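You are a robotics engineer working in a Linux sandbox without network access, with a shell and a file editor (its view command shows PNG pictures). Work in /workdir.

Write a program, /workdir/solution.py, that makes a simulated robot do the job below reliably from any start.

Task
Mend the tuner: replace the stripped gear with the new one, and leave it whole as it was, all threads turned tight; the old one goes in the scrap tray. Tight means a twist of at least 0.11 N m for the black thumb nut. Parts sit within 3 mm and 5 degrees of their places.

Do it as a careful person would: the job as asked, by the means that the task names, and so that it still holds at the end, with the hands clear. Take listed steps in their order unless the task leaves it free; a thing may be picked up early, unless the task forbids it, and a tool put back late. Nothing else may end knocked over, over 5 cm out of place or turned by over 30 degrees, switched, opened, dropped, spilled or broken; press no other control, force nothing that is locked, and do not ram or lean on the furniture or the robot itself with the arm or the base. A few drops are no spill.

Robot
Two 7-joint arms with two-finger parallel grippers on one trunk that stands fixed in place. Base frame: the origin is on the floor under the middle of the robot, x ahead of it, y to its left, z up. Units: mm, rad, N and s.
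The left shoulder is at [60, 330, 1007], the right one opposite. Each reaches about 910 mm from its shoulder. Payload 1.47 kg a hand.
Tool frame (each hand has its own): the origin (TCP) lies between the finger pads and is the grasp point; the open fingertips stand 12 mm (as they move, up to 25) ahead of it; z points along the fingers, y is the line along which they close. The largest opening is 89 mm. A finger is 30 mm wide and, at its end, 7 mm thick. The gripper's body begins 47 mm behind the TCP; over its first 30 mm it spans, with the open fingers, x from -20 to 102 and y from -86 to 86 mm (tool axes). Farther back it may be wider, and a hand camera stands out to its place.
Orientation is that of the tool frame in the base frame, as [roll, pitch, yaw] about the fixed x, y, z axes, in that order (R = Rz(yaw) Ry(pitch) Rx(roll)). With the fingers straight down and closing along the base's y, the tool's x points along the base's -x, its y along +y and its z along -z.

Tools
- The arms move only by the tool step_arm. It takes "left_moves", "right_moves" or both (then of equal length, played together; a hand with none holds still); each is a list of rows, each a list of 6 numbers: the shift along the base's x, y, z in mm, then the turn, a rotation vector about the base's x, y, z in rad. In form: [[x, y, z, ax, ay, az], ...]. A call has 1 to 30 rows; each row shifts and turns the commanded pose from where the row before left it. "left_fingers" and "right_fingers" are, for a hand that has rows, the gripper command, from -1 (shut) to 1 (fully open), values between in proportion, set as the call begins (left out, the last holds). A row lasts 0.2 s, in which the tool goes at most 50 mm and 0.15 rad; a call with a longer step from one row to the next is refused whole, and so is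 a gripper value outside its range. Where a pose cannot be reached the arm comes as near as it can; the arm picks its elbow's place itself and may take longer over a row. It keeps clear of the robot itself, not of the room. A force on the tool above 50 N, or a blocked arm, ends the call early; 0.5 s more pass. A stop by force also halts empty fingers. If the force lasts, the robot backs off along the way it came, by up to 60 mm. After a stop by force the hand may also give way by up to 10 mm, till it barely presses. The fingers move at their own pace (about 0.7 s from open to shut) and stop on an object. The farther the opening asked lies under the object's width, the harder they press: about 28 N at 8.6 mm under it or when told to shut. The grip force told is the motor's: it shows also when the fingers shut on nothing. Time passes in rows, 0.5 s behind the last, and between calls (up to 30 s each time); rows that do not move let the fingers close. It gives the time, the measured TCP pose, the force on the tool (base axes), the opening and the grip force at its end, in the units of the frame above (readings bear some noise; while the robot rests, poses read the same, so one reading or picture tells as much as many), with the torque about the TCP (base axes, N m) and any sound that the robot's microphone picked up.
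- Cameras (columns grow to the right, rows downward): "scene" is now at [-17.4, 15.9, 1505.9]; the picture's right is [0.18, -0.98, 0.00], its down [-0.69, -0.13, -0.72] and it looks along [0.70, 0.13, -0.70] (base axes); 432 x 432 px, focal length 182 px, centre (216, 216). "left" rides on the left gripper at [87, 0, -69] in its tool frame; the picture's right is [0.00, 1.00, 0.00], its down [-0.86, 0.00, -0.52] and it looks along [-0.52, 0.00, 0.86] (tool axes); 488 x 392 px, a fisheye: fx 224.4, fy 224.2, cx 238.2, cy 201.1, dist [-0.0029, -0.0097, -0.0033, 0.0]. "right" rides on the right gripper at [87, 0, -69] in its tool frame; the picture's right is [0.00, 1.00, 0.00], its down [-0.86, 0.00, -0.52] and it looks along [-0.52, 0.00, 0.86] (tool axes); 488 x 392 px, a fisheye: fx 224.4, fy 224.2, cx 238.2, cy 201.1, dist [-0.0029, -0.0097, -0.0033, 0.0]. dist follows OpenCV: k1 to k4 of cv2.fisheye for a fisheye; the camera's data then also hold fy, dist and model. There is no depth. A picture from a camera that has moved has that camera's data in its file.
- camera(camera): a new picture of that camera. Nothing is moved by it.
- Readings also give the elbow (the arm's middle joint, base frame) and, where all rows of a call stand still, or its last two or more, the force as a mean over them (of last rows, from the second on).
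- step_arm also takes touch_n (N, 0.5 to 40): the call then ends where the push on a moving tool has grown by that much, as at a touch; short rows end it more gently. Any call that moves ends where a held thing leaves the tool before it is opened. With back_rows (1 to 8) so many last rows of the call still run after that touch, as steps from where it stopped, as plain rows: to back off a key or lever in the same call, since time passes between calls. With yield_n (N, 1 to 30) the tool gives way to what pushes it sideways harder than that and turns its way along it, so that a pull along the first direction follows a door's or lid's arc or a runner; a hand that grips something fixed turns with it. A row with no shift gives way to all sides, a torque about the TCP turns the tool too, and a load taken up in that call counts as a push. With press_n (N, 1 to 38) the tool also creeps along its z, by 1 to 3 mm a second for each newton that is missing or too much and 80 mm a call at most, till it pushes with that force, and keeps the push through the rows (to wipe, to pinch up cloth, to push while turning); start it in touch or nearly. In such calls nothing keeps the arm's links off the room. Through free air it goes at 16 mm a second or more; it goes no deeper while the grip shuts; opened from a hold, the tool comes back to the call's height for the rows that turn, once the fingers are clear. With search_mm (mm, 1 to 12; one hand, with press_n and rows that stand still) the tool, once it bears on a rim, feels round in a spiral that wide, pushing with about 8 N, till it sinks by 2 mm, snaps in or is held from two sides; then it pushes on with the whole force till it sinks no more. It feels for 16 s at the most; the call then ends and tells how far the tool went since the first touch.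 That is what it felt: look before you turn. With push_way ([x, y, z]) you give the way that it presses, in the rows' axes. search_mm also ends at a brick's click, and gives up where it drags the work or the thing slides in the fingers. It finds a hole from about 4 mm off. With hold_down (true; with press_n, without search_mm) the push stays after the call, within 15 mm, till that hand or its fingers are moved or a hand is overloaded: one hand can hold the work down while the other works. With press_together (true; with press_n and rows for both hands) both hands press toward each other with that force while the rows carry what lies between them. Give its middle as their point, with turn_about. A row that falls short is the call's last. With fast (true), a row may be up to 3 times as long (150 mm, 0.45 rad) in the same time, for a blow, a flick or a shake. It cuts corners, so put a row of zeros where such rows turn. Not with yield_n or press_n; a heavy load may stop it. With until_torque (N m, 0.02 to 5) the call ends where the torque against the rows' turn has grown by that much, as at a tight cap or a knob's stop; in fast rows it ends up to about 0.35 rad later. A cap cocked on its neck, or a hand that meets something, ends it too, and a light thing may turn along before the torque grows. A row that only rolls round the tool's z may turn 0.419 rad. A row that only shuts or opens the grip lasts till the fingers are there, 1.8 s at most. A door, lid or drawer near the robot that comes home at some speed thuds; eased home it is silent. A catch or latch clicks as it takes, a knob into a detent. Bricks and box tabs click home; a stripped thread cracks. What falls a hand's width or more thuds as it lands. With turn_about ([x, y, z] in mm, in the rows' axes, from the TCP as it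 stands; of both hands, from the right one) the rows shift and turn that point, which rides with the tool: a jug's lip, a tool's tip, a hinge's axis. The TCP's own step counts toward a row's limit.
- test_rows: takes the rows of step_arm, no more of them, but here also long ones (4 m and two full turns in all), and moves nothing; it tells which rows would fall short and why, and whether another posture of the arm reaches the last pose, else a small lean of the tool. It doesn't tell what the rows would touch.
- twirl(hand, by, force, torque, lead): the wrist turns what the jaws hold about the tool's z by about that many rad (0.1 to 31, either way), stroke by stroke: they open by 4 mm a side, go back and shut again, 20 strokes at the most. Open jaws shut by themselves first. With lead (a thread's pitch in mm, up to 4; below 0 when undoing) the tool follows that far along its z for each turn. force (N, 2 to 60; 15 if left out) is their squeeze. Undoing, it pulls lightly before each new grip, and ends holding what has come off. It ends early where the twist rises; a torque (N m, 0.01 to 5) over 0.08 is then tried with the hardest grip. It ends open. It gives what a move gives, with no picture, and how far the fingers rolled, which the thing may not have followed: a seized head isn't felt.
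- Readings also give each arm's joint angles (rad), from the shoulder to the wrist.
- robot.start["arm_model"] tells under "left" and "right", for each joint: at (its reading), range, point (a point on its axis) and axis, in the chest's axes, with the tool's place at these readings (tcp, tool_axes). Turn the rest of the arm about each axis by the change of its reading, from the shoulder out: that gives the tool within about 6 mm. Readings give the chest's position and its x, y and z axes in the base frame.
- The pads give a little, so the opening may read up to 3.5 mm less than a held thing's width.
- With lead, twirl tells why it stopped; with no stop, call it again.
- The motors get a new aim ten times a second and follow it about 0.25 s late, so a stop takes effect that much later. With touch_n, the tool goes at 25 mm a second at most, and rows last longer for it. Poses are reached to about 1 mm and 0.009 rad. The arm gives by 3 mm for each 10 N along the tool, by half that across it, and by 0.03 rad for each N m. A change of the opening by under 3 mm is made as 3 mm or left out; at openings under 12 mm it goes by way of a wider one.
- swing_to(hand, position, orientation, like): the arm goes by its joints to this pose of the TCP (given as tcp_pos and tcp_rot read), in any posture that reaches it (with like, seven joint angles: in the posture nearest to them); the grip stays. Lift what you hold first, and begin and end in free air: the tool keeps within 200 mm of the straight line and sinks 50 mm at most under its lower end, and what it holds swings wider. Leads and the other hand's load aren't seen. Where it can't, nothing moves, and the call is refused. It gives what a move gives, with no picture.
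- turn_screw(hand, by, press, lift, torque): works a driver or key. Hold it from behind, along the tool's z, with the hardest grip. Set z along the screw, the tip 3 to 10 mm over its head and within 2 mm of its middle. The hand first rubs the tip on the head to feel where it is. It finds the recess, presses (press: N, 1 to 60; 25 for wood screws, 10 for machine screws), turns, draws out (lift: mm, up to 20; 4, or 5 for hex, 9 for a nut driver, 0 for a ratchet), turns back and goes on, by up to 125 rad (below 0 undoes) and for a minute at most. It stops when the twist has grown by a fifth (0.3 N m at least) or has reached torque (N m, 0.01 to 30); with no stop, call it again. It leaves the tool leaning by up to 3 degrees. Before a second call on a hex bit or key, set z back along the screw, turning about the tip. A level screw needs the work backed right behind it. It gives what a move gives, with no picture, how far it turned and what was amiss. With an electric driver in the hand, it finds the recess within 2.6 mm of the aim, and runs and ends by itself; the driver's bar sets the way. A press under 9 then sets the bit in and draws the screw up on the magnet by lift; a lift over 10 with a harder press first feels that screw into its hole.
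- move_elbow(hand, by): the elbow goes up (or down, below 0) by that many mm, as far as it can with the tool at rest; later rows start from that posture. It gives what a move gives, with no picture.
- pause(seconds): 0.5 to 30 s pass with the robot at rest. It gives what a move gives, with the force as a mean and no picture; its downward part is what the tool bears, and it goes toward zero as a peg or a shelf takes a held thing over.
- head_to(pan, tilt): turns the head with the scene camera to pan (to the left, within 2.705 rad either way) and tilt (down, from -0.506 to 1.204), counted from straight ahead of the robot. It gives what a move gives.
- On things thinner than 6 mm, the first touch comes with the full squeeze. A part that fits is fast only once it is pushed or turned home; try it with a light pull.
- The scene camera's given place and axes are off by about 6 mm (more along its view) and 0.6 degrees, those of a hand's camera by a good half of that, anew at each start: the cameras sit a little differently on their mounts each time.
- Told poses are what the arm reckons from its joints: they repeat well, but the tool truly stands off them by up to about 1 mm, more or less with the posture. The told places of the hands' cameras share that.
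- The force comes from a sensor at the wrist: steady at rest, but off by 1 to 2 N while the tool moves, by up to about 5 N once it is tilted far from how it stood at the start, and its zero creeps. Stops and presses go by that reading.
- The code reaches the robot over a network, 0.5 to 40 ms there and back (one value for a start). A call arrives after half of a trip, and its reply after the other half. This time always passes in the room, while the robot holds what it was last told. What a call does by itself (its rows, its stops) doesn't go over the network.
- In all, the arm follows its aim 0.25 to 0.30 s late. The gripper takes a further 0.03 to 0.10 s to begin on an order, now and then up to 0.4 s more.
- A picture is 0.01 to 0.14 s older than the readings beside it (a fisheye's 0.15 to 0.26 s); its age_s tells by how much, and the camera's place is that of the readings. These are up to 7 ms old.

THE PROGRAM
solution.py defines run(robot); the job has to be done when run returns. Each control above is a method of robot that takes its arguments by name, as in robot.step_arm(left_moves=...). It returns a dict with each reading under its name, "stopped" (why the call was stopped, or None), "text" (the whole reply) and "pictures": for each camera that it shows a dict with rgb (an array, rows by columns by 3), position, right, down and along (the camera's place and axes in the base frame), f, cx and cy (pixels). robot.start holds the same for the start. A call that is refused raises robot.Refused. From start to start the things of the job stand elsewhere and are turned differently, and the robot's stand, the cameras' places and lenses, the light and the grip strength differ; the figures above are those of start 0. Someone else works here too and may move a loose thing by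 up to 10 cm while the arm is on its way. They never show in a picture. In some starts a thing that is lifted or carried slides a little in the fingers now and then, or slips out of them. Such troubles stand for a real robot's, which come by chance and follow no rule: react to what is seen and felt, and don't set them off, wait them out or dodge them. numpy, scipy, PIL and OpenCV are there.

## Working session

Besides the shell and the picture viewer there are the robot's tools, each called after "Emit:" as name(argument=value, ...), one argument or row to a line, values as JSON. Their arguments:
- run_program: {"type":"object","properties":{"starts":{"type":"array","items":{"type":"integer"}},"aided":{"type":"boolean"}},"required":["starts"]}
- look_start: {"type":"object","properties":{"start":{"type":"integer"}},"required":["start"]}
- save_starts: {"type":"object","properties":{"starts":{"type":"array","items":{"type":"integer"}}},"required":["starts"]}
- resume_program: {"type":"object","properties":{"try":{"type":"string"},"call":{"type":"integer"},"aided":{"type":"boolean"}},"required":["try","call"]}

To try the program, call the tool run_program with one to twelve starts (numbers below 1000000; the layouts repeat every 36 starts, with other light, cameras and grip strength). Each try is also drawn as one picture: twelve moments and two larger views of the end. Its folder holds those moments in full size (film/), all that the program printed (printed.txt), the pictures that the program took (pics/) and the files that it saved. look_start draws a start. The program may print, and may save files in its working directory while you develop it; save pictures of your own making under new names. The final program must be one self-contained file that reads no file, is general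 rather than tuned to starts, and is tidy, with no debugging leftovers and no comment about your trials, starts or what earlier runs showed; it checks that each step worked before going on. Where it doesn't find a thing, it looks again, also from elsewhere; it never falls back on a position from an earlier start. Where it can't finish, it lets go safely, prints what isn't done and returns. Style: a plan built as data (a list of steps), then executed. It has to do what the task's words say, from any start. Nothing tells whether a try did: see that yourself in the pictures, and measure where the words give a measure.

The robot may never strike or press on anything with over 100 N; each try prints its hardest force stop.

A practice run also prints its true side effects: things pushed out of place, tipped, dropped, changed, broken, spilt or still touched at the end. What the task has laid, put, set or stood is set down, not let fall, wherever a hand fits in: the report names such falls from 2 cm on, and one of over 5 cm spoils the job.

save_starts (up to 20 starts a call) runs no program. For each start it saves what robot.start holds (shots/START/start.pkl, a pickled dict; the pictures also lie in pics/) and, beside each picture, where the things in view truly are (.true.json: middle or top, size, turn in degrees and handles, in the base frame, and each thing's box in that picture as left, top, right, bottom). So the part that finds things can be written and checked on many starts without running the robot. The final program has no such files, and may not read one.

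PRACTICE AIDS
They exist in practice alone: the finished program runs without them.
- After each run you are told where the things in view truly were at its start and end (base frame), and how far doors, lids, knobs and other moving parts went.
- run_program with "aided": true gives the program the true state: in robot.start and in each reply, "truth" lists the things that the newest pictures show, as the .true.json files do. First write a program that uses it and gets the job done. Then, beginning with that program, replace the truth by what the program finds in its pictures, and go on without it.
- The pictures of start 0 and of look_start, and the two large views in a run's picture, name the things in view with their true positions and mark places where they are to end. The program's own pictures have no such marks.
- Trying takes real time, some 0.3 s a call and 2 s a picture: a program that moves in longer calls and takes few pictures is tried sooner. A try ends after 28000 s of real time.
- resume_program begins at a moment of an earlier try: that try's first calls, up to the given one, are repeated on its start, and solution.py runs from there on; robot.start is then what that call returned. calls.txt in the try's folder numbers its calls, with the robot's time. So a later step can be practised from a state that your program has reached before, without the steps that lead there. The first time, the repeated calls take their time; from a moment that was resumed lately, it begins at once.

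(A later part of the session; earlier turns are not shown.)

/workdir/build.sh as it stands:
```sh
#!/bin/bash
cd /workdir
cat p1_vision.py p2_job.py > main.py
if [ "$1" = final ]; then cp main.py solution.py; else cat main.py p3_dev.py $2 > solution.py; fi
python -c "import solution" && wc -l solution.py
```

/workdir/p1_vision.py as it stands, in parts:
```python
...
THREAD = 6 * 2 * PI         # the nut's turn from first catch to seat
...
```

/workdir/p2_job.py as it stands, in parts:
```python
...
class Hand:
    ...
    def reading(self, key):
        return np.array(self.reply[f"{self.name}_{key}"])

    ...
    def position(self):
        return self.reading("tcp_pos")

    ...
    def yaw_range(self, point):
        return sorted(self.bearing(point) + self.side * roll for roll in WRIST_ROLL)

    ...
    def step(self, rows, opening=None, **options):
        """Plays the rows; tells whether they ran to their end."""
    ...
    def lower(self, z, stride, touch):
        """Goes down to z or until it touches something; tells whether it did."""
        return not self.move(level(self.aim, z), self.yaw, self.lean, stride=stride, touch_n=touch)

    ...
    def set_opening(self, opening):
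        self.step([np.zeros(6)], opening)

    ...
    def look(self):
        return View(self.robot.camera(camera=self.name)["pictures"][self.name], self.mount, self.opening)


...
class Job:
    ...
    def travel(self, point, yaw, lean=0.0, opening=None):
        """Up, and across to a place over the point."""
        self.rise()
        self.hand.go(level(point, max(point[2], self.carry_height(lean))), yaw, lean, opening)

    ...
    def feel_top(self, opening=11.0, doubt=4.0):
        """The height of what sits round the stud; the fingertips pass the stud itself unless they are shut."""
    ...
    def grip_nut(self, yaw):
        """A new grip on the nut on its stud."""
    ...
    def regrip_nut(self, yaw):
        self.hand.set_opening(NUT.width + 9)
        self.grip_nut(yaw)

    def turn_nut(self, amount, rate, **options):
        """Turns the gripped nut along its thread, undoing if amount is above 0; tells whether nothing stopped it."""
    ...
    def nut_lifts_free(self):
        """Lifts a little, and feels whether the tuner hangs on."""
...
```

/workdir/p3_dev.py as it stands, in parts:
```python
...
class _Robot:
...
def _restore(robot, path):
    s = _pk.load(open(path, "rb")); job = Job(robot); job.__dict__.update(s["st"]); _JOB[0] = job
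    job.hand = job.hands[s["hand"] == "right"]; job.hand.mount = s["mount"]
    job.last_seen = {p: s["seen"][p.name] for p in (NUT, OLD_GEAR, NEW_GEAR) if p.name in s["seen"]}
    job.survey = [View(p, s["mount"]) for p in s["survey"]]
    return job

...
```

View /workdir/v/a.png

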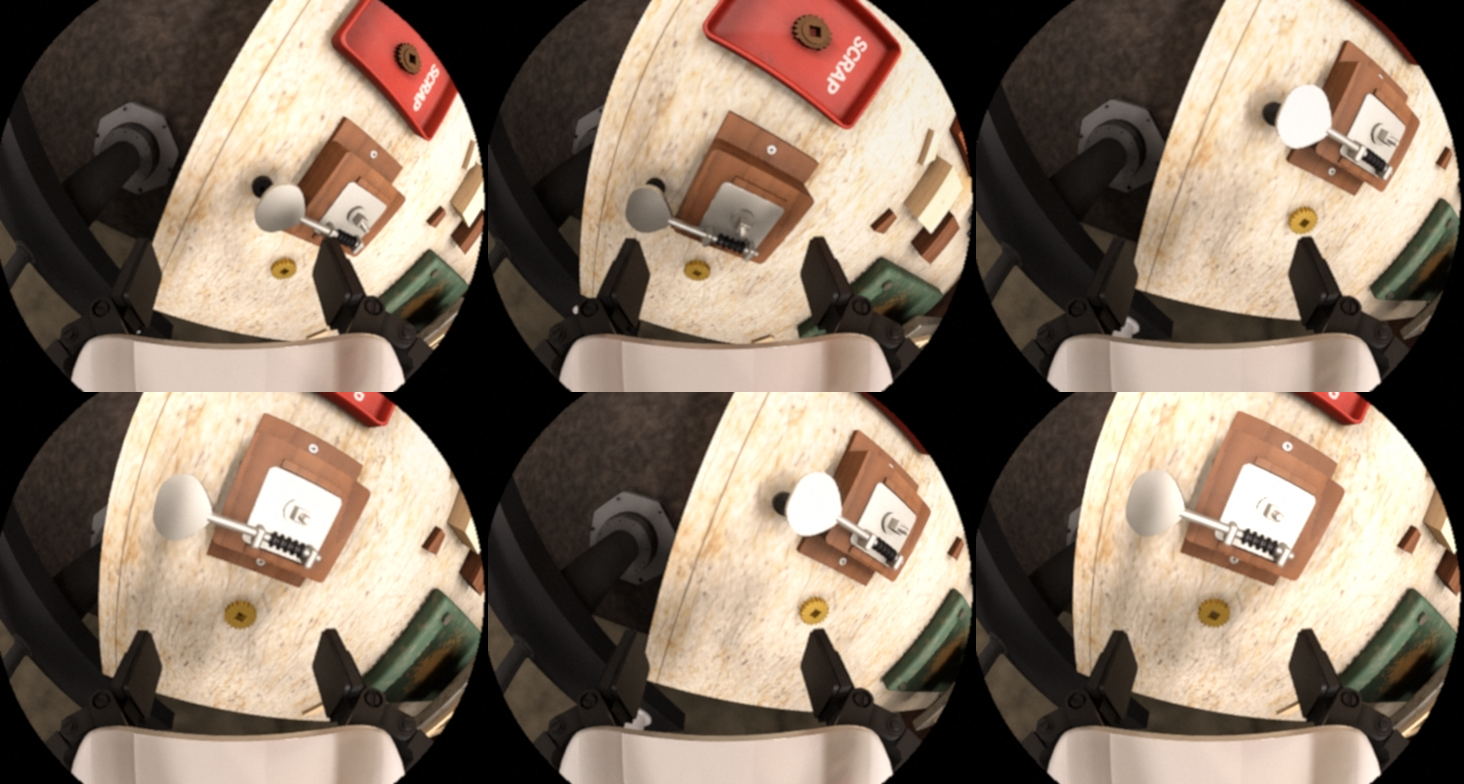

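```bash
cd /workdir && cat > x3.py <<'E'

import glob
def _auto(robot, pat="030"):
    for d in glob.glob(f"/workdir/runs/{pat}_*"):
        for l in open(d + "/calls.txt"):
            l = l.split()
            if l and l[0].isdigit() and abs(float(l[1]) - robot.start["clock"]) < 0.06 and d.endswith(_WANT.get(int(l[0]), "x")):
                return max(p for p in glob.glob(d + "/state*.pk") if int(p[-6:-3]) <= int(l[0]))
_WANT = {477: "start22", 425: "start27", 440: "start30", 457: "start35"}
def _nut(job):
    job.hand.look(); t = _TR["nut"]; return t["centre"], t["yaw"], t["tilt"]
def run(robot):
    r = _Robot(robot); p = _auto(robot); print(p); job = _restore(r, p); h = job.hand
    job.undone = THREAD
    h.step([np.zeros(6)] * 3); job.unloaded = np.array([h.reading("ft_force")[2], h.reading("moment")[2]])
    print("start", _nut(job), h.position, job.unloaded)
    room = h.yaw - h.yaw_range(job.stud)[0]
    for k in range(int(room / 0.5)):
        job.turn_nut(-0.5, 0.2); print(f"{job.undone:.1f}", h.reading("ft_force")[2], h.reading("moment")[2], h.position[2], end=" | ")
    print("\nturned", _nut(job))
    print("lifts free", job.nut_lifts_free(), h.reading("ft_force"), _nut(job))
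    print("lower", h.lower(h.position[2] - 8, 0.7, 2), h.position, h.reading("ft_force"), _nut(job))
    h.set_opening(28); print("open", _nut(job))
    print("top", job.feel_top(), _nut(job))
E
./build.sh dev x3.py
```

```text
1553 solution.py
```

Emit:
resume_program(
  try="030_start22",
  call=477,
  aided=true,
)

```text
start 22: the program ran to its end; ended at 782 s after 20 calls; force stops 0; side effects: none; picture: runs/031_start22/film.png
truly, at the start (base frame, mm): new gear middle [582.0, -149.0, 865.0], turned 118.0 degrees; black thumb nut middle [566.0, -42.0, 914.0], turned -135.0 degrees; stripped gear middle [566.0, -42.0, 905.0], turned -135.0 degrees; scrap tray inside top [643.0, 81.0, 864.0], turned -148.0 degrees; open gear tuner middle [541.0, -30.0, 893.0], turned -135.0 degrees; maple chip middle [530.0, -332.0, 864.0], turned -158.0 degrees; drill chuck middle [721.0, -311.0, 1137.0], turned to 0.0 degrees (shut 0.0, open 360.0); drill quill middle [721.0, -311.0, 1210.0], slid to -0.0 (shut 0.0, open 60.0); drill feed lever middle [670.0, -373.0, 1306.0], turned to -0.0 degrees (shut 0.0, open 100.0); scrap tray middle [643.0, 81.0, 871.0], turned -148.0 degrees
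truly, at the end (base frame, mm): new gear middle [565.0, -43.0, 905.0], turned -135.0 degrees; black thumb nut middle [565.0, -43.0, 914.0], turned 173.0 degrees; stripped gear middle [643.0, 81.0, 869.0], turned -145.0 degrees; scrap tray inside top [643.0, 81.0, 864.0], turned -148.0 degrees; open gear tuner middle [541.0, -31.0, 893.0], turned -135.0 degrees; scrap tray middle [643.0, 81.0, 871.0], turned -148.0 degrees; walnut chip middle [707.0, -120.0, 865.0], turned -146.0 degrees; maple chip middle [767.0, -46.0, 865.0], turned -116.0 degrees; beige wood middle [778.0, -99.0, 883.0], slid to 0.0 (shut 0.0, open 15.0); maple heel block middle [778.0, -99.0, 875.0], turned -135.0 degrees; walnut heel block middle [810.0, -173.0, 875.0], turned -135.0 degrees; mahogany brace middle [857.0, -58.0, 869.0], turned -135.0 degrees; maple chip middle [530.0, -332.0, 864.0], turned -158.0 degrees; maple brace middle [893.0, -16.0, 869.0], turned -135.0 degrees; drill chuck middle [721.0, -311.0, 1137.0], turned to 0.0 degrees (shut 0.0, open 360.0); drill switch middle [682.0, -271.0, 1249.0], turned to -12.0 degrees (shut -12.0, open 12.0)
truly, parts that move: drill chuck turns from 0 (shut) to 360 (open) degrees: 0 at the start, 0 to 0 on the way, 0 at the end; drill quill slides from 0 (shut) to 60 (open) mm: -0 at the start, -0 to -0 on the way, -0 at the end; drill feed lever turns from 0 (shut) to 100 (open) degrees: -0 at the start, -0 to -0 on the way, -0 at the end; sander switch turns from -12 (shut) to 12 (open) degrees: -12 at the start, -12 to -12 on the way, -12 at the end; beige wood slides from 0 (shut) to 15 (open) mm: 0 at the start, 0 to 0 on the way, 0 at the end; beige wood slides from 0 (shut) to 4 (open) mm: 0 at the start, 0 to 0 on the way, 0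 at the end; drill switch turns from -12 (shut) to 12 (open) degrees: -12 at the start, -12 to -12 on the way, -12 at the end
/workdir/runs/030_start22/state462.pk
start ([564.0, -43.0, 919.0], -42.0, 180) [564.2 -42.4 941.5] [0.2  0.02]
37.2 -0.8 0.02 941.7 | 36.7 0.2 0.01 942.3 | 36.2 -0.6 0.01 942.2 | 35.7 -0.2 0.01 942.4 | 35.2 0.3 0.01 942.2 | 
turned ([564.0, -43.0, 920.0], 175.0, 180)
lifts free True [-0.2 -0.3 -0.4] ([564.0, -43.0, 924.0], 175.0, 180)
lower True [564.6 -42.1 941. ] [ 0.5  0.4 -0.8] ([565.0, -43.0, 919.0], 175.0, 180)
open ([565.0, -43.0, 914.0], 173.0, 180)
top 58.5 ([565.0, -43.0, 914.0], 173.0, 180)
```

Emit:
resume_program(
  try="030_start27",
  call=425,
  aided=true,
)

```text
start 27: the program crashed; ended at 699 s after 0 calls; force stops 2, the hardest at 60 N; side effects: none; picture: runs/032_start27/film.png
truly, at the start (base frame, mm): new gear middle [379.0, 7.0, 865.0], turned -171.0 degrees; black thumb nut middle [495.0, 28.0, 914.0], turned -135.0 degrees; stripped gear middle [495.0, 28.0, 905.0], turned -135.0 degrees; scrap tray inside top [638.0, 114.0, 864.0], turned -134.0 degrees; open gear tuner middle [471.0, 40.0, 893.0], turned -135.0 degrees; drill chuck middle [651.0, -240.0, 1137.0], turned to 0.0 degrees (shut 0.0, open 360.0); drill quill middle [651.0, -240.0, 1210.0], slid to -0.0 (shut 0.0, open 60.0); drill feed lever middle [599.0, -303.0, 1306.0], turned to -0.0 degrees (shut 0.0, open 100.0); maple chip middle [460.0, -262.0, 864.0], turned -158.0 degrees; walnut chip middle [636.0, -49.0, 865.0], turned -146.0 degrees; scrap tray middle [638.0, 114.0, 871.0], turned -134.0 degrees; maple heel block middle [707.0, -28.0, 875.0], turned -135.0 degrees; maple chip middle [696.0, 25.0,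 865.0], turned -116.0 degrees
truly, at the end (base frame, mm): new gear middle [508.0, 35.0, 909.0], turned -1.0 degrees; black thumb nut middle [544.0, -47.0, 864.0], turned -103.0 degrees; stripped gear middle [638.0, 113.0, 869.0], turned 159.0 degrees; scrap tray inside top [638.0, 114.0, 864.0], turned -134.0 degrees; open gear tuner middle [470.0, 40.0, 893.0], turned -134.0 degrees; walnut chip middle [636.0, -49.0, 865.0], turned -146.0 degrees; scrap tray middle [638.0, 114.0, 871.0], turned -134.0 degrees; maple chip middle [696.0, 25.0, 865.0], turned -116.0 degrees; maple heel block middle [707.0, -28.0, 875.0], turned -135.0 degrees; walnut heel block middle [739.0, -102.0, 875.0], turned -135.0 degrees; maple chip middle [460.0, -262.0, 864.0], turned -158.0 degrees; mahogany brace middle [787.0, 13.0, 869.0], turned -135.0 degrees; maple brace middle [822.0, 55.0, 869.0], turned -135.0 degrees; beige wood middle [822.0, -22.0, 869.0], slid to 0.0 (shut 0.0, open 4.0); drill feed lever middle [599.0, -303.0, 1306.0], turned to -0.0 degrees (shut 0.0, open 100.0); drill chuck middle [651.0, -240.0, 1137.0], turned to 0.0 degrees (shut 0.0, open 360.0)
truly, parts that move: drill chuck turns from 0 (shut) to 360 (open) degrees: 0 at the start, 0 to 0 on the way, 0 at the end; drill quill slides from 0 (shut) to 60 (open) mm: -0 at the start, -0 to -0 on the way, -0 at the end; drill feed lever turns from 0 (shut) to 100 (open) degrees: -0 at the start, -0 to -0 on the way, -0 at the end; sander switch turns from -12 (shut) to 12 (open) degrees: -12 at the start, -12 to -12 on the way, -12 at the end; beige wood slides from 0 (shut) to 4 (open) mm: 0 at the start, 0 to 0 on the way, 0 at the end
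None
Traceback (most recent call last):
  File "solution.py", line 1542, in run
    r = _Robot(robot); p = _auto(robot); print(p); job = _restore(r, p); h = job.hand
                                                         ~~~~~~~~^^^^^^
  File "solution.py", line 1514, in _restore
    s = _pk.load(open(path, "rb")); job = Job(robot); job.__dict__.update(s["st"]); _JOB[0] = job
                 ~~~~^^^^^^^^^^^^
TypeError: expected str, bytes or os.PathLike object, not NoneType
```

```bash
cd /workdir && python - <<'E'
s=open('x3.py').read()
s=s[:s.index('def run(robot)')]+'''def run(robot):
    r = _Robot(robot); p = _auto(robot); print(p); job = _restore(r, p); h = job.hand
    h.set_opening(28); print("open", _nut(job))
    top = job.feel_top(); print("top", top, _nut(job))
    job.undone = 0
    job.travel(job.stud, job.work_yaw, opening=30); job.grip_nut(job.work_yaw)
    print("lifts free", job.nut_lifts_free(), h.reading("ft_force"), _nut(job))
    job.regrip_nut(h.yaw_range(job.stud)[1]); print(_nut(job))
    for k in range(16):
        job.turn_nut(-0.25, 0.2); print(f"{job.undone:.1f}", h.reading("ft_force")[2], h.reading("moment")[2], h.position[2], end=" | ")
        if k % 4 == 3: print(_nut(job))
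    print("lifts free", job.nut_lifts_free(), h.reading("ft_force"), _nut(job))
    for k in range(16):
        job.turn_nut(0.25, 0.2); print(f"{job.undone:.1f}", h.reading("ft_force")[2], h.reading("moment")[2], h.position[2], end=" | ")
        if k % 4 == 3: print(_nut(job))
    print("lifts free", job.nut_lifts_free(), h.reading("ft_force"), _nut(job))
'''
open('x3.py','w').write(s)
E
./build.sh dev x3.py
```

```text
1556 solution.py
```

Emit:
resume_program(
  try="030_start22",
  call=477,
  aided=true,
)

```text
start 22: the program ran to its end; ended at 819 s after 66 calls; force stops 0; side effects: tn nut is still touched; picture: runs/033_start22/film.png
truly, at the start (base frame, mm): new gear middle [582.0, -149.0, 865.0], turned 118.0 degrees; black thumb nut middle [566.0, -42.0, 914.0], turned -135.0 degrees; stripped gear middle [566.0, -42.0, 905.0], turned -135.0 degrees; scrap tray inside top [643.0, 81.0, 864.0], turned -148.0 degrees; open gear tuner middle [541.0, -30.0, 893.0], turned -135.0 degrees; maple chip middle [530.0, -332.0, 864.0], turned -158.0 degrees; drill chuck middle [721.0, -311.0, 1137.0], turned to 0.0 degrees (shut 0.0, open 360.0); drill quill middle [721.0, -311.0, 1210.0], slid to -0.0 (shut 0.0, open 60.0); drill feed lever middle [670.0, -373.0, 1306.0], turned to -0.0 degrees (shut 0.0, open 100.0); scrap tray middle [643.0, 81.0, 871.0], turned -148.0 degrees
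truly, at the end (base frame, mm): new gear middle [565.0, -43.0, 905.0], turned -134.0 degrees; black thumb nut middle [565.0, -43.0, 919.0], turned 44.0 degrees; stripped gear middle [643.0, 81.0, 869.0], turned -145.0 degrees; scrap tray inside top [643.0, 81.0, 864.0], turned -148.0 degrees; open gear tuner middle [541.0, -31.0, 893.0], turned -135.0 degrees; scrap tray middle [643.0, 81.0, 871.0], turned -148.0 degrees; walnut chip middle [707.0, -120.0, 865.0], turned -146.0 degrees; maple chip middle [767.0, -46.0, 865.0], turned -116.0 degrees; maple heel block middle [778.0, -99.0, 875.0], turned -135.0 degrees; walnut heel block middle [810.0, -173.0, 875.0], turned -135.0 degrees; maple chip middle [530.0, -332.0, 864.0], turned -158.0 degrees; mahogany brace middle [857.0, -58.0, 869.0], turned -135.0 degrees; maple brace middle [893.0, -16.0, 869.0], turned -135.0 degrees; drill chuck middle [721.0, -311.0, 1137.0], turned to 0.0 degrees (shut 0.0, open 360.0); drill switch middle [682.0, -271.0, 1249.0], turned to -12.0 degrees (shut -12.0, open 12.0); drill quill middle [721.0, -311.0, 1210.0], slid to -0.0 (shut 0.0, open 60.0)
truly, parts that move: drill chuck turns from 0 (shut) to 360 (open) degrees: 0 at the start, 0 to 0 on the way, 0 at the end; drill quill slides from 0 (shut) to 60 (open) mm: -0 at the start, -0 to -0 on the way, -0 at the end; drill feed lever turns from 0 (shut) to 100 (open) degrees: -0 at the start, -0 to -0 on the way, -0 at the end; beige wood slides from 0 (shut) to 15 (open) mm: 0 at the start, 0 to 0 on the way, 0 at the end; drill switch turns from -12 (shut) to 12 (open) degrees: -12 at the start, -12 to -12 on the way, -12 at the end; beige wood slides from 0 (shut) to 4 (open) mm: 0 at the start, 0 to 0 on the way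, 0 at the end
/workdir/runs/030_start22/state462.pk
open ([566.0, -42.0, 914.0], -42.0, 180)
top 58.59999999999991 ([566.0, -42.0, 914.0], -42.0, 180)
lifts free True [-0.2  0.3 -0.3] ([565.0, -42.0, 918.0], -42.0, 180)
([565.0, -43.0, 914.0], -41.0, 180)
-0.2 -0.1 -0.01 936.6 | -0.5 0.0 0.14 936.5 | -0.8 0.4 0.06 936.5 | -1.0 -0.2 0.18 936.6 | ([566.0, -43.0, 914.0], -67.0, 179)
-1.2 0.6 0.07 936.7 | -1.5 -0.1 0.12 936.8 | -1.8 0.0 0.08 936.3 | -2.0 0.7 0.16 936.2 | ([565.0, -42.0, 914.0], -68.0, 180)
-2.2 -0.1 0.1 936.1 | -2.5 -0.2 0.14 935.9 | -2.8 0.1 0.1 935.8 | -3.0 -0.2 0.13 936.0 | ([565.0, -42.0, 914.0], -68.0, 180)
-3.2 -0.2 0.12 936.0 | -3.5 -0.3 0.11 936.0 | -3.8 -0.3 0.11 936.0 | -4.0 0.8 0.09 936.8 | ([565.0, -42.0, 915.0], -67.0, 179)
lifts free False [2.6 1.5 0. ] ([565.0, -43.0, 916.0], -66.0, 178)
-3.7 -0.1 -0.09 937.4 | -3.5 -0.3 -0.12 937.7 | -3.2 -0.2 -0.08 937.2 | -3.0 0.0 -0.12 937.1 | ([565.0, -43.0, 915.0], -50.0, 177)
-2.7 -0.4 -0.06 937.0 | -2.5 -0.5 -0.13 937.2 | -2.2 0.3 -0.06 937.3 | -2.0 0.5 0.01 937.4 | ([565.0, -41.0, 915.0], -45.0, 174)
-1.7 -0.2 0.0 937.4 | -1.5 -0.1 0.01 937.6 | -1.2 0.9 0.02 937.7 | -1.0 0.6 0.01 937.6 | ([564.0, -41.0, 915.0], 13.0, 175)
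-0.7 1.2 0.01 937.6 | -0.5 1.3 -0.1 937.9 | -0.2 0.1 -0.08 937.5 | 0.0 -0.5 0.01 936.7 | ([565.0, -43.0, 915.0], 44.0, 178)
lifts free True [ 0.1  0.2 -0.2] ([565.0, -43.0, 919.0], 44.0, 178)
```

```bash
cd /workdir && grep -h "lift F" runs/0[12]*/log.txt runs/030*/log.txt | python -c "
import sys,re
T=[];F=0
for l in sys.stdin:
    v=re.findall(r'\[([^\]]*)\]',l)
    f=[float(x) for x in v[0].split()];u=[float(x) for x in v[1].split()]
    if 'True' in l: T.append(round(f[2]-u[0],2))
    else: F+=1
print(sorted(T),F)"
grep -H "has moved" runs/0*/log.txt | wc -l
python - <<'E'
import glob,re,numpy as np
for f in sorted(glob.glob('/workdir/runs/0[12]*/log.txt')+glob.glob('/workdir/runs/030*/log.txt')):
    last={}; 
    L=open(f).read().split('\n')
    for i,l in enumerate(L):
        for k,x,y,z in re.findall(r'(nut|new|old|tray): \(\[(-?\d+), (-?\d+), (-?\d+)\]',l):
            p=np.array([x,y,z],float)
            if k in last and p[2]<872 and last[k][2]<872 and np.linalg.norm(p-last[k])>25 and not any('STOP' in m for m in L[last[k+'i']:i]):
                print(f.split('/')[-2],k,last[k],p,round(np.linalg.norm(p-last[k])),l.split()[3][:20])
            last[k]=p; last[k+'i']=i
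E
```

```text
[-0.59, -0.57, -0.5, -0.5, -0.44, -0.44, -0.41, -0.39, -0.38, -0.31, -0.29, -0.24, -0.24, -0.19, -0.19, -0.19, -0.19, -0.19, -0.17, -0.17, -0.13, -0.12, -0.1, -0.09, -0.09, -0.07, -0.05, -0.04, 0.03, 0.04, 0.06, 0.09] 0
12
```

```bash
cd /workdir && python - <<'E'
import glob,re,numpy as np
n=0
for f in sorted(glob.glob('/workdir/runs/0[12]*/log.txt')+glob.glob('/workdir/runs/030*/log.txt')):
    last={}; L=open(f).read().split('\n'); n+=any('screw the thumb' in l for l in L)
    for i,l in enumerate(L):
        for k,x,y,z in re.findall(r'(nut|new|old|tray): \(\[(-?\d+), (-?\d+), (-?\d+)\]',l):
            p=np.array([x,y,z],float)
            if k in last and p[2]<872 and last[k][2]<872 and np.linalg.norm(p-last[k])>25 and any('has moved' in m for m in L[i:i+4]):
                print(f.split('/')[-2],k,last[k],p,round(np.linalg.norm(p-last[k])),l.split()[3][:20])
            last[k]=p
print(n)
E
python - <<'E'
import json,glob,numpy as np
out=[]
for d in sorted(glob.glob('/workdir/shots/*')):
    T={}
    for f in glob.glob(d+'/pics/*.true.json')+glob.glob(d+'/*.true.json'):
        j=json.load(open(f)); 
        for t in (j if isinstance(j,list) else j.get('things',[])): T[t['name']]=t
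    if 'new gear' in T and 'black thumb nut' in T:
        s=np.array(T['black thumb nut']['centre'][:2]); g=np.array(T['new gear']['centre'][:2])
        a=np.array([np.cos(-2.356),np.sin(-2.356)]); b=np.array([-a[1],a[0]])
        out.append((int((g-s)@a),int((g-s)@b)))
print(out)
E
```

```text
021_start3 new [474. -31. 865.] [398.  14. 865.] 88 take/_look2
021_start7 new [501. -57. 865.] [ 546. -105.  865.] 66 take/_look2
022_start1 nut [621. -99. 864.] [711. -65. 864.] 96 take/_look2
025_start29 new [339. -91. 865.] [375. -51. 865.] 54 take/_look2
028_start14 nut [572. -58. 864.] [631. -80. 864.] 63 take/_look2
029_start14 nut [601. -49. 864.] [659. -71. 864.] 62 take/_look2
030_start18 nut [606. 109. 864.] [571.  56. 864.] 64 take/_look2
030_start22 new [ 582. -149.  865.] [ 626. -197.  865.] 65 take/_look2
030_start35 new [ 554. -122.  865.] [485. -91. 865.] 76 take/_look2
23
[(137, -29), (130, 130), (77, -76), (103, -7), (6, 122), (-55, 74), (113, -12), (177, 95), (120, -118), (65, 77), (23, 108), (182, 32), (87, 93), (193, -67), (64, 86), (152, 48), (80, -76), (91, 40), (67, 138), (96, -67), (105, -71), (194, -75), (156, 26), (-60, -68), (-86, 77), (118, -102), (193, -46), (178, -79), (114, 97), (119, -54), (-21, 89), (-107, 72), (155, -35), (-24, 94), (104, 57)]
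```

```bash
cd /workdir && for s in 22 13; do echo "=== $s"; python dig.py runs/030_start$s "==== SABOTAGE nut" "==== seat the new" | cut -c1-190 | grep -v "fit_flat\|seen_in_hand\|choose_grip" | head -42; done
```

```text
=== 22
 363.2 #214 ==== SABOTAGE nut
 369.7 find_part (v44, v45) thumb nut -> [620.82 -98.71 864.7 ] yaw 0.6 fit 0.87]
 372.9 find_part (v46, v47) thumb nut -> [620.73 -98.42 864.7 ] yaw -1.3 fit 0.89]
 379.8 #228 v49 take tcp [622. -98.1 886.1] yaw -2.2 open 18.1 q [ 0.1 0.3 -0.1] HELD [-1.3 -0.2 22.1 ] tilt 0 twist -0.6 {nut: ([621, -99, 864], -38, 0)}
 390.4 #233 STOP the force on the tool ([430.2, -57.9, 886.2], [0.0, -0.3, -0.2], [0.06, -0.02, 0.01])
 394.7 #237 v50 look_down_at tcp [ 470.3 -123.3 950.4] yaw -1.5 open 88.8 q [0.0 0.3 0.0] {nut: ([430, -59, 864], -9, 0)}
 396.4 find_part (v50, v51) thumb nut -> [430.18 -58.87 864.7 ] yaw -0.9 fit 0.87]
 416.0 #249 STOP the force on the tool ([433.3, -39.5, 889.1], [-0.4, -0.4, 0.2], [0.03, -0.04, 0.04])
 420.8 #253 v53 look_down_at tcp [ 470.1 -123.4 951.2] yaw -1.5 open 88.8 q [0.1 0.3 0.0] {nut: ([435, -59, 869], -9, 90)}
 422.2 find_part (v53, v54) thumb nut -> [434.52 -58.03 869.12] yaw 262.1 tilt 1.56 fit 0.86]
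 441.9 #264 STOP the force on the tool ([431.7, -49.4, 886.9], [-0.2, 0.2, 0.2], [-0.02, -0.06, 0.02])
 448.1 find_part (v55, v56) thumb nut -> [432.07 -53.07 864.7 ] yaw -1.7 fit 0.89]
 448.1 TROUBLE SABOTAGE not flipped yet @ f
 449.3 #271 ==== SABOTAGE nut
 451.9 find_part (v57, v58) thumb nut -> [432.16 -53.18 864.7 ] yaw 0.9 fit 0.86]
 455.2 find_part (v59, v60) thumb nut -> [432.25 -53.13 864.7 ] yaw 0.5 fit 0.91]
 462.8 #285 v62 take tcp [432.7 -52.5 886.2] yaw -2.5 open 17.6 q [ 0.2 0.3 -0.0] HELD [-1.5 0.8 22.2 ] tilt 180 twist 13.5 {nut: ([432, -54, 864], -40, 180)}
 473.7 #290 STOP the force on the tool ([430.4, -57.8, 886.4], [-0.2, -0.1, 0.1], [0.02, -0.04, 0.01])
 479.7 find_part (v63, v64) thumb nut -> [430.22 -58.7 864.7 ] yaw -0.7 fit 0.89]
 499.0 #306 STOP the force on the tool ([433.1, -39.3, 889.1], [-0.3, -0.6, 0.4], [0.09, -0.06, 0.02])
 503.8 #310 v66 look_down_at tcp [ 470.4 -123.4 951. ] yaw -1.5 open 88.3 q [0.1 0.3 0. ] {nut: ([430, -57, 869], -9, 90)}
 505.4 find_part (v66, v67) thumb nut -> [430.09 -56.93 868.49] yaw 262.7 tilt 1.56 fit 0.85]
 524.9 #321 STOP the force on the tool ([431.5, -49.5, 887.5], [-0.3, -0.5, 0.0], [0.1, -0.07, 0.02])
 529.4 #325 v68 look_down_at tcp [ 470.2 -123.3 950.4] yaw -1.5 open 88.3 q [0.1 0.2 0.0] {nut: ([431, -55, 864], -24, 0)}
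 531.1 find_part (v68, v69) thumb nut -> [430.75 -54.76 864.7 ] yaw 1.3 fit 0.90]
 531.1 TROUBLE SABOTAGE not flipped yet @ f
 532.3 #328 ==== SABOTAGE nut
 535.0 find_part (v70, v71) thumb nut -> [430.36 -54.84 864.7 ] yaw -0.4 fit 0.91]
 538.3 find_part (v72, v73) thumb nut -> [430.7 -54.83 864.7 ] yaw 0.6 fit 0.91]
 546.1 #342 v75 take tcp [431.2 -53.7 886.2] yaw -2.5 open 18.1 q [ 0.2 0.4 -0.0] HELD [-0.9 1.0 22.1] tilt 0 twist 29.7
 556.7 #347 STOP the force on the tool ([430.5, -57.8, 886.3], [-0.2, -0.1, 0.3], [0.02, -0.03, 0.01])
 561.0 #351 v76 look_down_at tcp [ 389.6 -123.1 950.4] yaw -1.5 open 88.8 q [0.2 0.3 0.1] {nut: ([430, -59, 864], 21, 0)}
 562.7 find_part (v76, v77) thumb nut -> [430.18 -58.72 864.7 ] yaw -0.1 fit 0.91]
 582.0 #363 STOP the force on the tool ([433.0, -39.8, 889.1], [-0.3, -0.4, 0.3], [0.07, -0.03, 0.03])
 586.7 #367 v79 look_down_at tcp [ 470.5 -123.8 950.8] yaw -1.5 open 88.3 q [0.0 0.4 0.0] {nut: ([432, -58, 869], -9, 90)}
 588.4 find_part (v79, v80) thumb nut -> [431.46 -57.99 868.55] yaw 263.0 tilt 1.56 fit 0.85]
 607.9 #378 STOP the force on the tool ([431.8, -49.3, 887.2], [0.0, -0.3, 0.0], [0.05, -0.03, 0.02])
 612.5 #382 v81 look_down_at tcp [ 470.8 -123.4 950.7] yaw -1.5 open 88.3 q [ 0.1 0.3 -0. ] {nut: ([430, -54, 864], -34, 180)}
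 614.1 find_part (v81, v82) thumb nut -> [429.54 -53.65 864.7 ] yaw -0.2 fit 0.86]
=== 13
 317.3 #182 ==== SABOTAGE nut
 322.0 find_part (v34, v35) thumb nut -> [575.45 -5.61 864.5 ] yaw 1.4 fit 0.89]
 324.9 find_part (v36, v37) thumb nut -> [575.41 -5.17 864.5 ] yaw 0.7 fit 0.88]
 332.4 #196 v39 take tcp [575.7 -4.8 886.3] yaw 4.1 open 17.9 q [ 0.4 0.1 -0.0] HELD [ 0.0 0.4 22.3 ] tilt 0 twist 34.4 {nut: ([576, -5, 864], -1, 0)}
 342.5 #201 STOP the force on the tool ([516.7, -80.4, 886.3], [0.1, -0.1, 0.8], [0.0, -0.01, 0.0])
 348.4 #205 v40 look_down_at tcp [478.9 -16. 950.1] yaw 2.6 open 88.9 q [ 0.3 0.3 -0.1 ] {nut: ([516, -80, 864], -16, 0)}
 349.7 find_part (v40, v41) thumb nut -> [516.67 -80.97 864.5 ] yaw 1.9 fit 0.89]
 370.6 #217 STOP the force on the tool ([532.1, -70.0, 888.8], [-0.8, 0.4, 1.1], [-0.03, -0.12, 0.03])
 375.4 #221 v43 look_down_at tcp [441.7 -74.8 950.8] yaw 3.6 open 88.4 q [ 0.4 0.4 -0.1] {nut: ([515, -77, 869], -50, 90)}
 376.9 find_part (v43, v44) thumb nut -> [515.05 -77.44 868.78] yaw 219.2 tilt 1.56 fit 0.85]
 396.1 #232 STOP the force on the tool ([524.8, -76.1, 886.8], [-0.2, 0.3, 0.7], [-0.03, -0.04, 0.0])
 402.2 find_part (v45, v46) thumb nut -> [522.16 -80.9 864.5 ] yaw 1.0 fit 0.92]
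 402.2 TROUBLE SABOTAGE not flipped yet @ f
 403.4 #239 ==== SABOTAGE nut
 408.0 find_part (v47, v48) thumb nut -> [521.79 -80.32 864.5 ] yaw 2.2 fit 0.81]
 411.1 find_part (v49, v50) thumb nut -> [521.81 -80.77 864.5 ] yaw 0.4 fit 0.88]
 419.7 #253 v52 take tcp [522.9 -80.7 886.2] yaw 4.0 open 17.9 q [ 0.5 0.2 -0.1] HELD [-0.7 -0.4 22.2 ] tilt 179 twist -30.2 {nut: ([522, -81, 864], -66, 179)}
 429.6 #258 STOP the force on the tool ([517.3, -80.5, 885.6], [0.1, 0.0, 0.7], [-0.03, -0.01, 0.0])
 435.7 #262 v53 look_down_at tcp [495.8 -9. 951.1] yaw 2.4 open 88.4 q [ 0.1 0.5 -0.1] {nut: ([517, -81, 864], -81, 180)}
 437.2 find_part (v53, v54) thumb nut -> [517.17 -81.64 864.5 ] yaw -0.6 fit 0.90]
 458.1 #274 STOP the force on the tool ([532.3, -69.2, 889.1], [-0.9, 0.3, 1.0], [-0.05, -0.14, 0.04])
 463.8 #278 v56 look_down_at tcp [453.4 -40.5 950.5] yaw 3.1 open 88.9 q [ 0.1 0.7 -0.2] {nut: ([514, -75, 869], -52, 90)}
 465.2 find_part (v56, v57) thumb nut -> [514.42 -75.69 868.36] yaw 217.8 tilt 1.55 fit 0.87]
 485.0 #289 STOP the force on the tool ([524.5, -76.4, 887.5], [0.1, -0.2, 0.6], [0.0, -0.01, 0.01])
 489.7 #293 v58 look_down_at tcp [445.5 -56.2 950.3] yaw 3.3 open 88.9 q [ 0.1 0.7 -0.2] {nut: ([520, -79, 864], 25, 0)}
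 491.3 find_part (v58, v59) thumb nut -> [520.91 -80.16 864.5 ] yaw 0.4 fit 0.91]
 491.3 TROUBLE SABOTAGE not flipped yet @ f
 492.5 #296 ==== SABOTAGE nut
 496.4 find_part (v60, v61) thumb nut -> [520.53 -79.81 864.5 ] yaw -0.5 fit 0.91]
 499.7 find_part (v62, v63) thumb nut -> [520.62 -79.64 864.5 ] yaw -0.8 fit 0.91]
 508.0 #310 v65 take tcp [521.6 -79.6 885.9] yaw 4.0 open 17.9 q [ 0.3 0.5 -0.3] HELD [-0.6 -0.3 21.9 ] tilt 0 twist -28.5 {nut: ([521, -80, 864], 25, 0)}
 518.1 #315 STOP the force on the tool ([517.3, -81.3, 885.8], [0.1, -0.1, 0.6], [-0.02, -0.02, 0.0])
 524.0 #319 v66 look_down_at tcp [479.4 -15.4 950. ] yaw 2.6 open 88.9 q [-0.0 0.8 -0.3] {nut: ([517, -82, 864], 11, 0)}
 525.6 find_part (v66, v67) thumb nut -> [516.9 -82.15 864.5 ] yaw 2.2 fit 0.88]
 546.6 #331 STOP the force on the tool ([532.3, -69.9, 888.9], [-0.6, 0.1, 0.8], [-0.02, -0.11, 0.03])
 551.5 #335 v69 look_down_at tcp [442.1 -74.6 949.8] yaw 3.6 open 88.4 q [ 0.0 0.9 -0.3] {nut: ([520, -83, 869], -50, 90)}
 553.0 find_part (v69, v70) thumb nut -> [521.21 -84.07 869.01] yaw 218.6 tilt 1.56 fit 0.83]
 572.5 #346 STOP the force on the tool ([524.2, -75.9, 887.6], [0.2, -0.3, 0.5], [-0.01, 0.01, 0.01])
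 580.0 find_part (v71, v72) thumb nut -> [520.46 -79.54 864.5 ] yaw 0.0 fit 0.91]
 580.0 TROUBLE SABOTAGE not flipped yet @ f
 581.1 #353 ==== SABOTAGE nut
 583.7 find_part (v73, v74) thumb nut -> [520.34 -80.04 864.5 ] yaw -1.1 fit 0.90]
```

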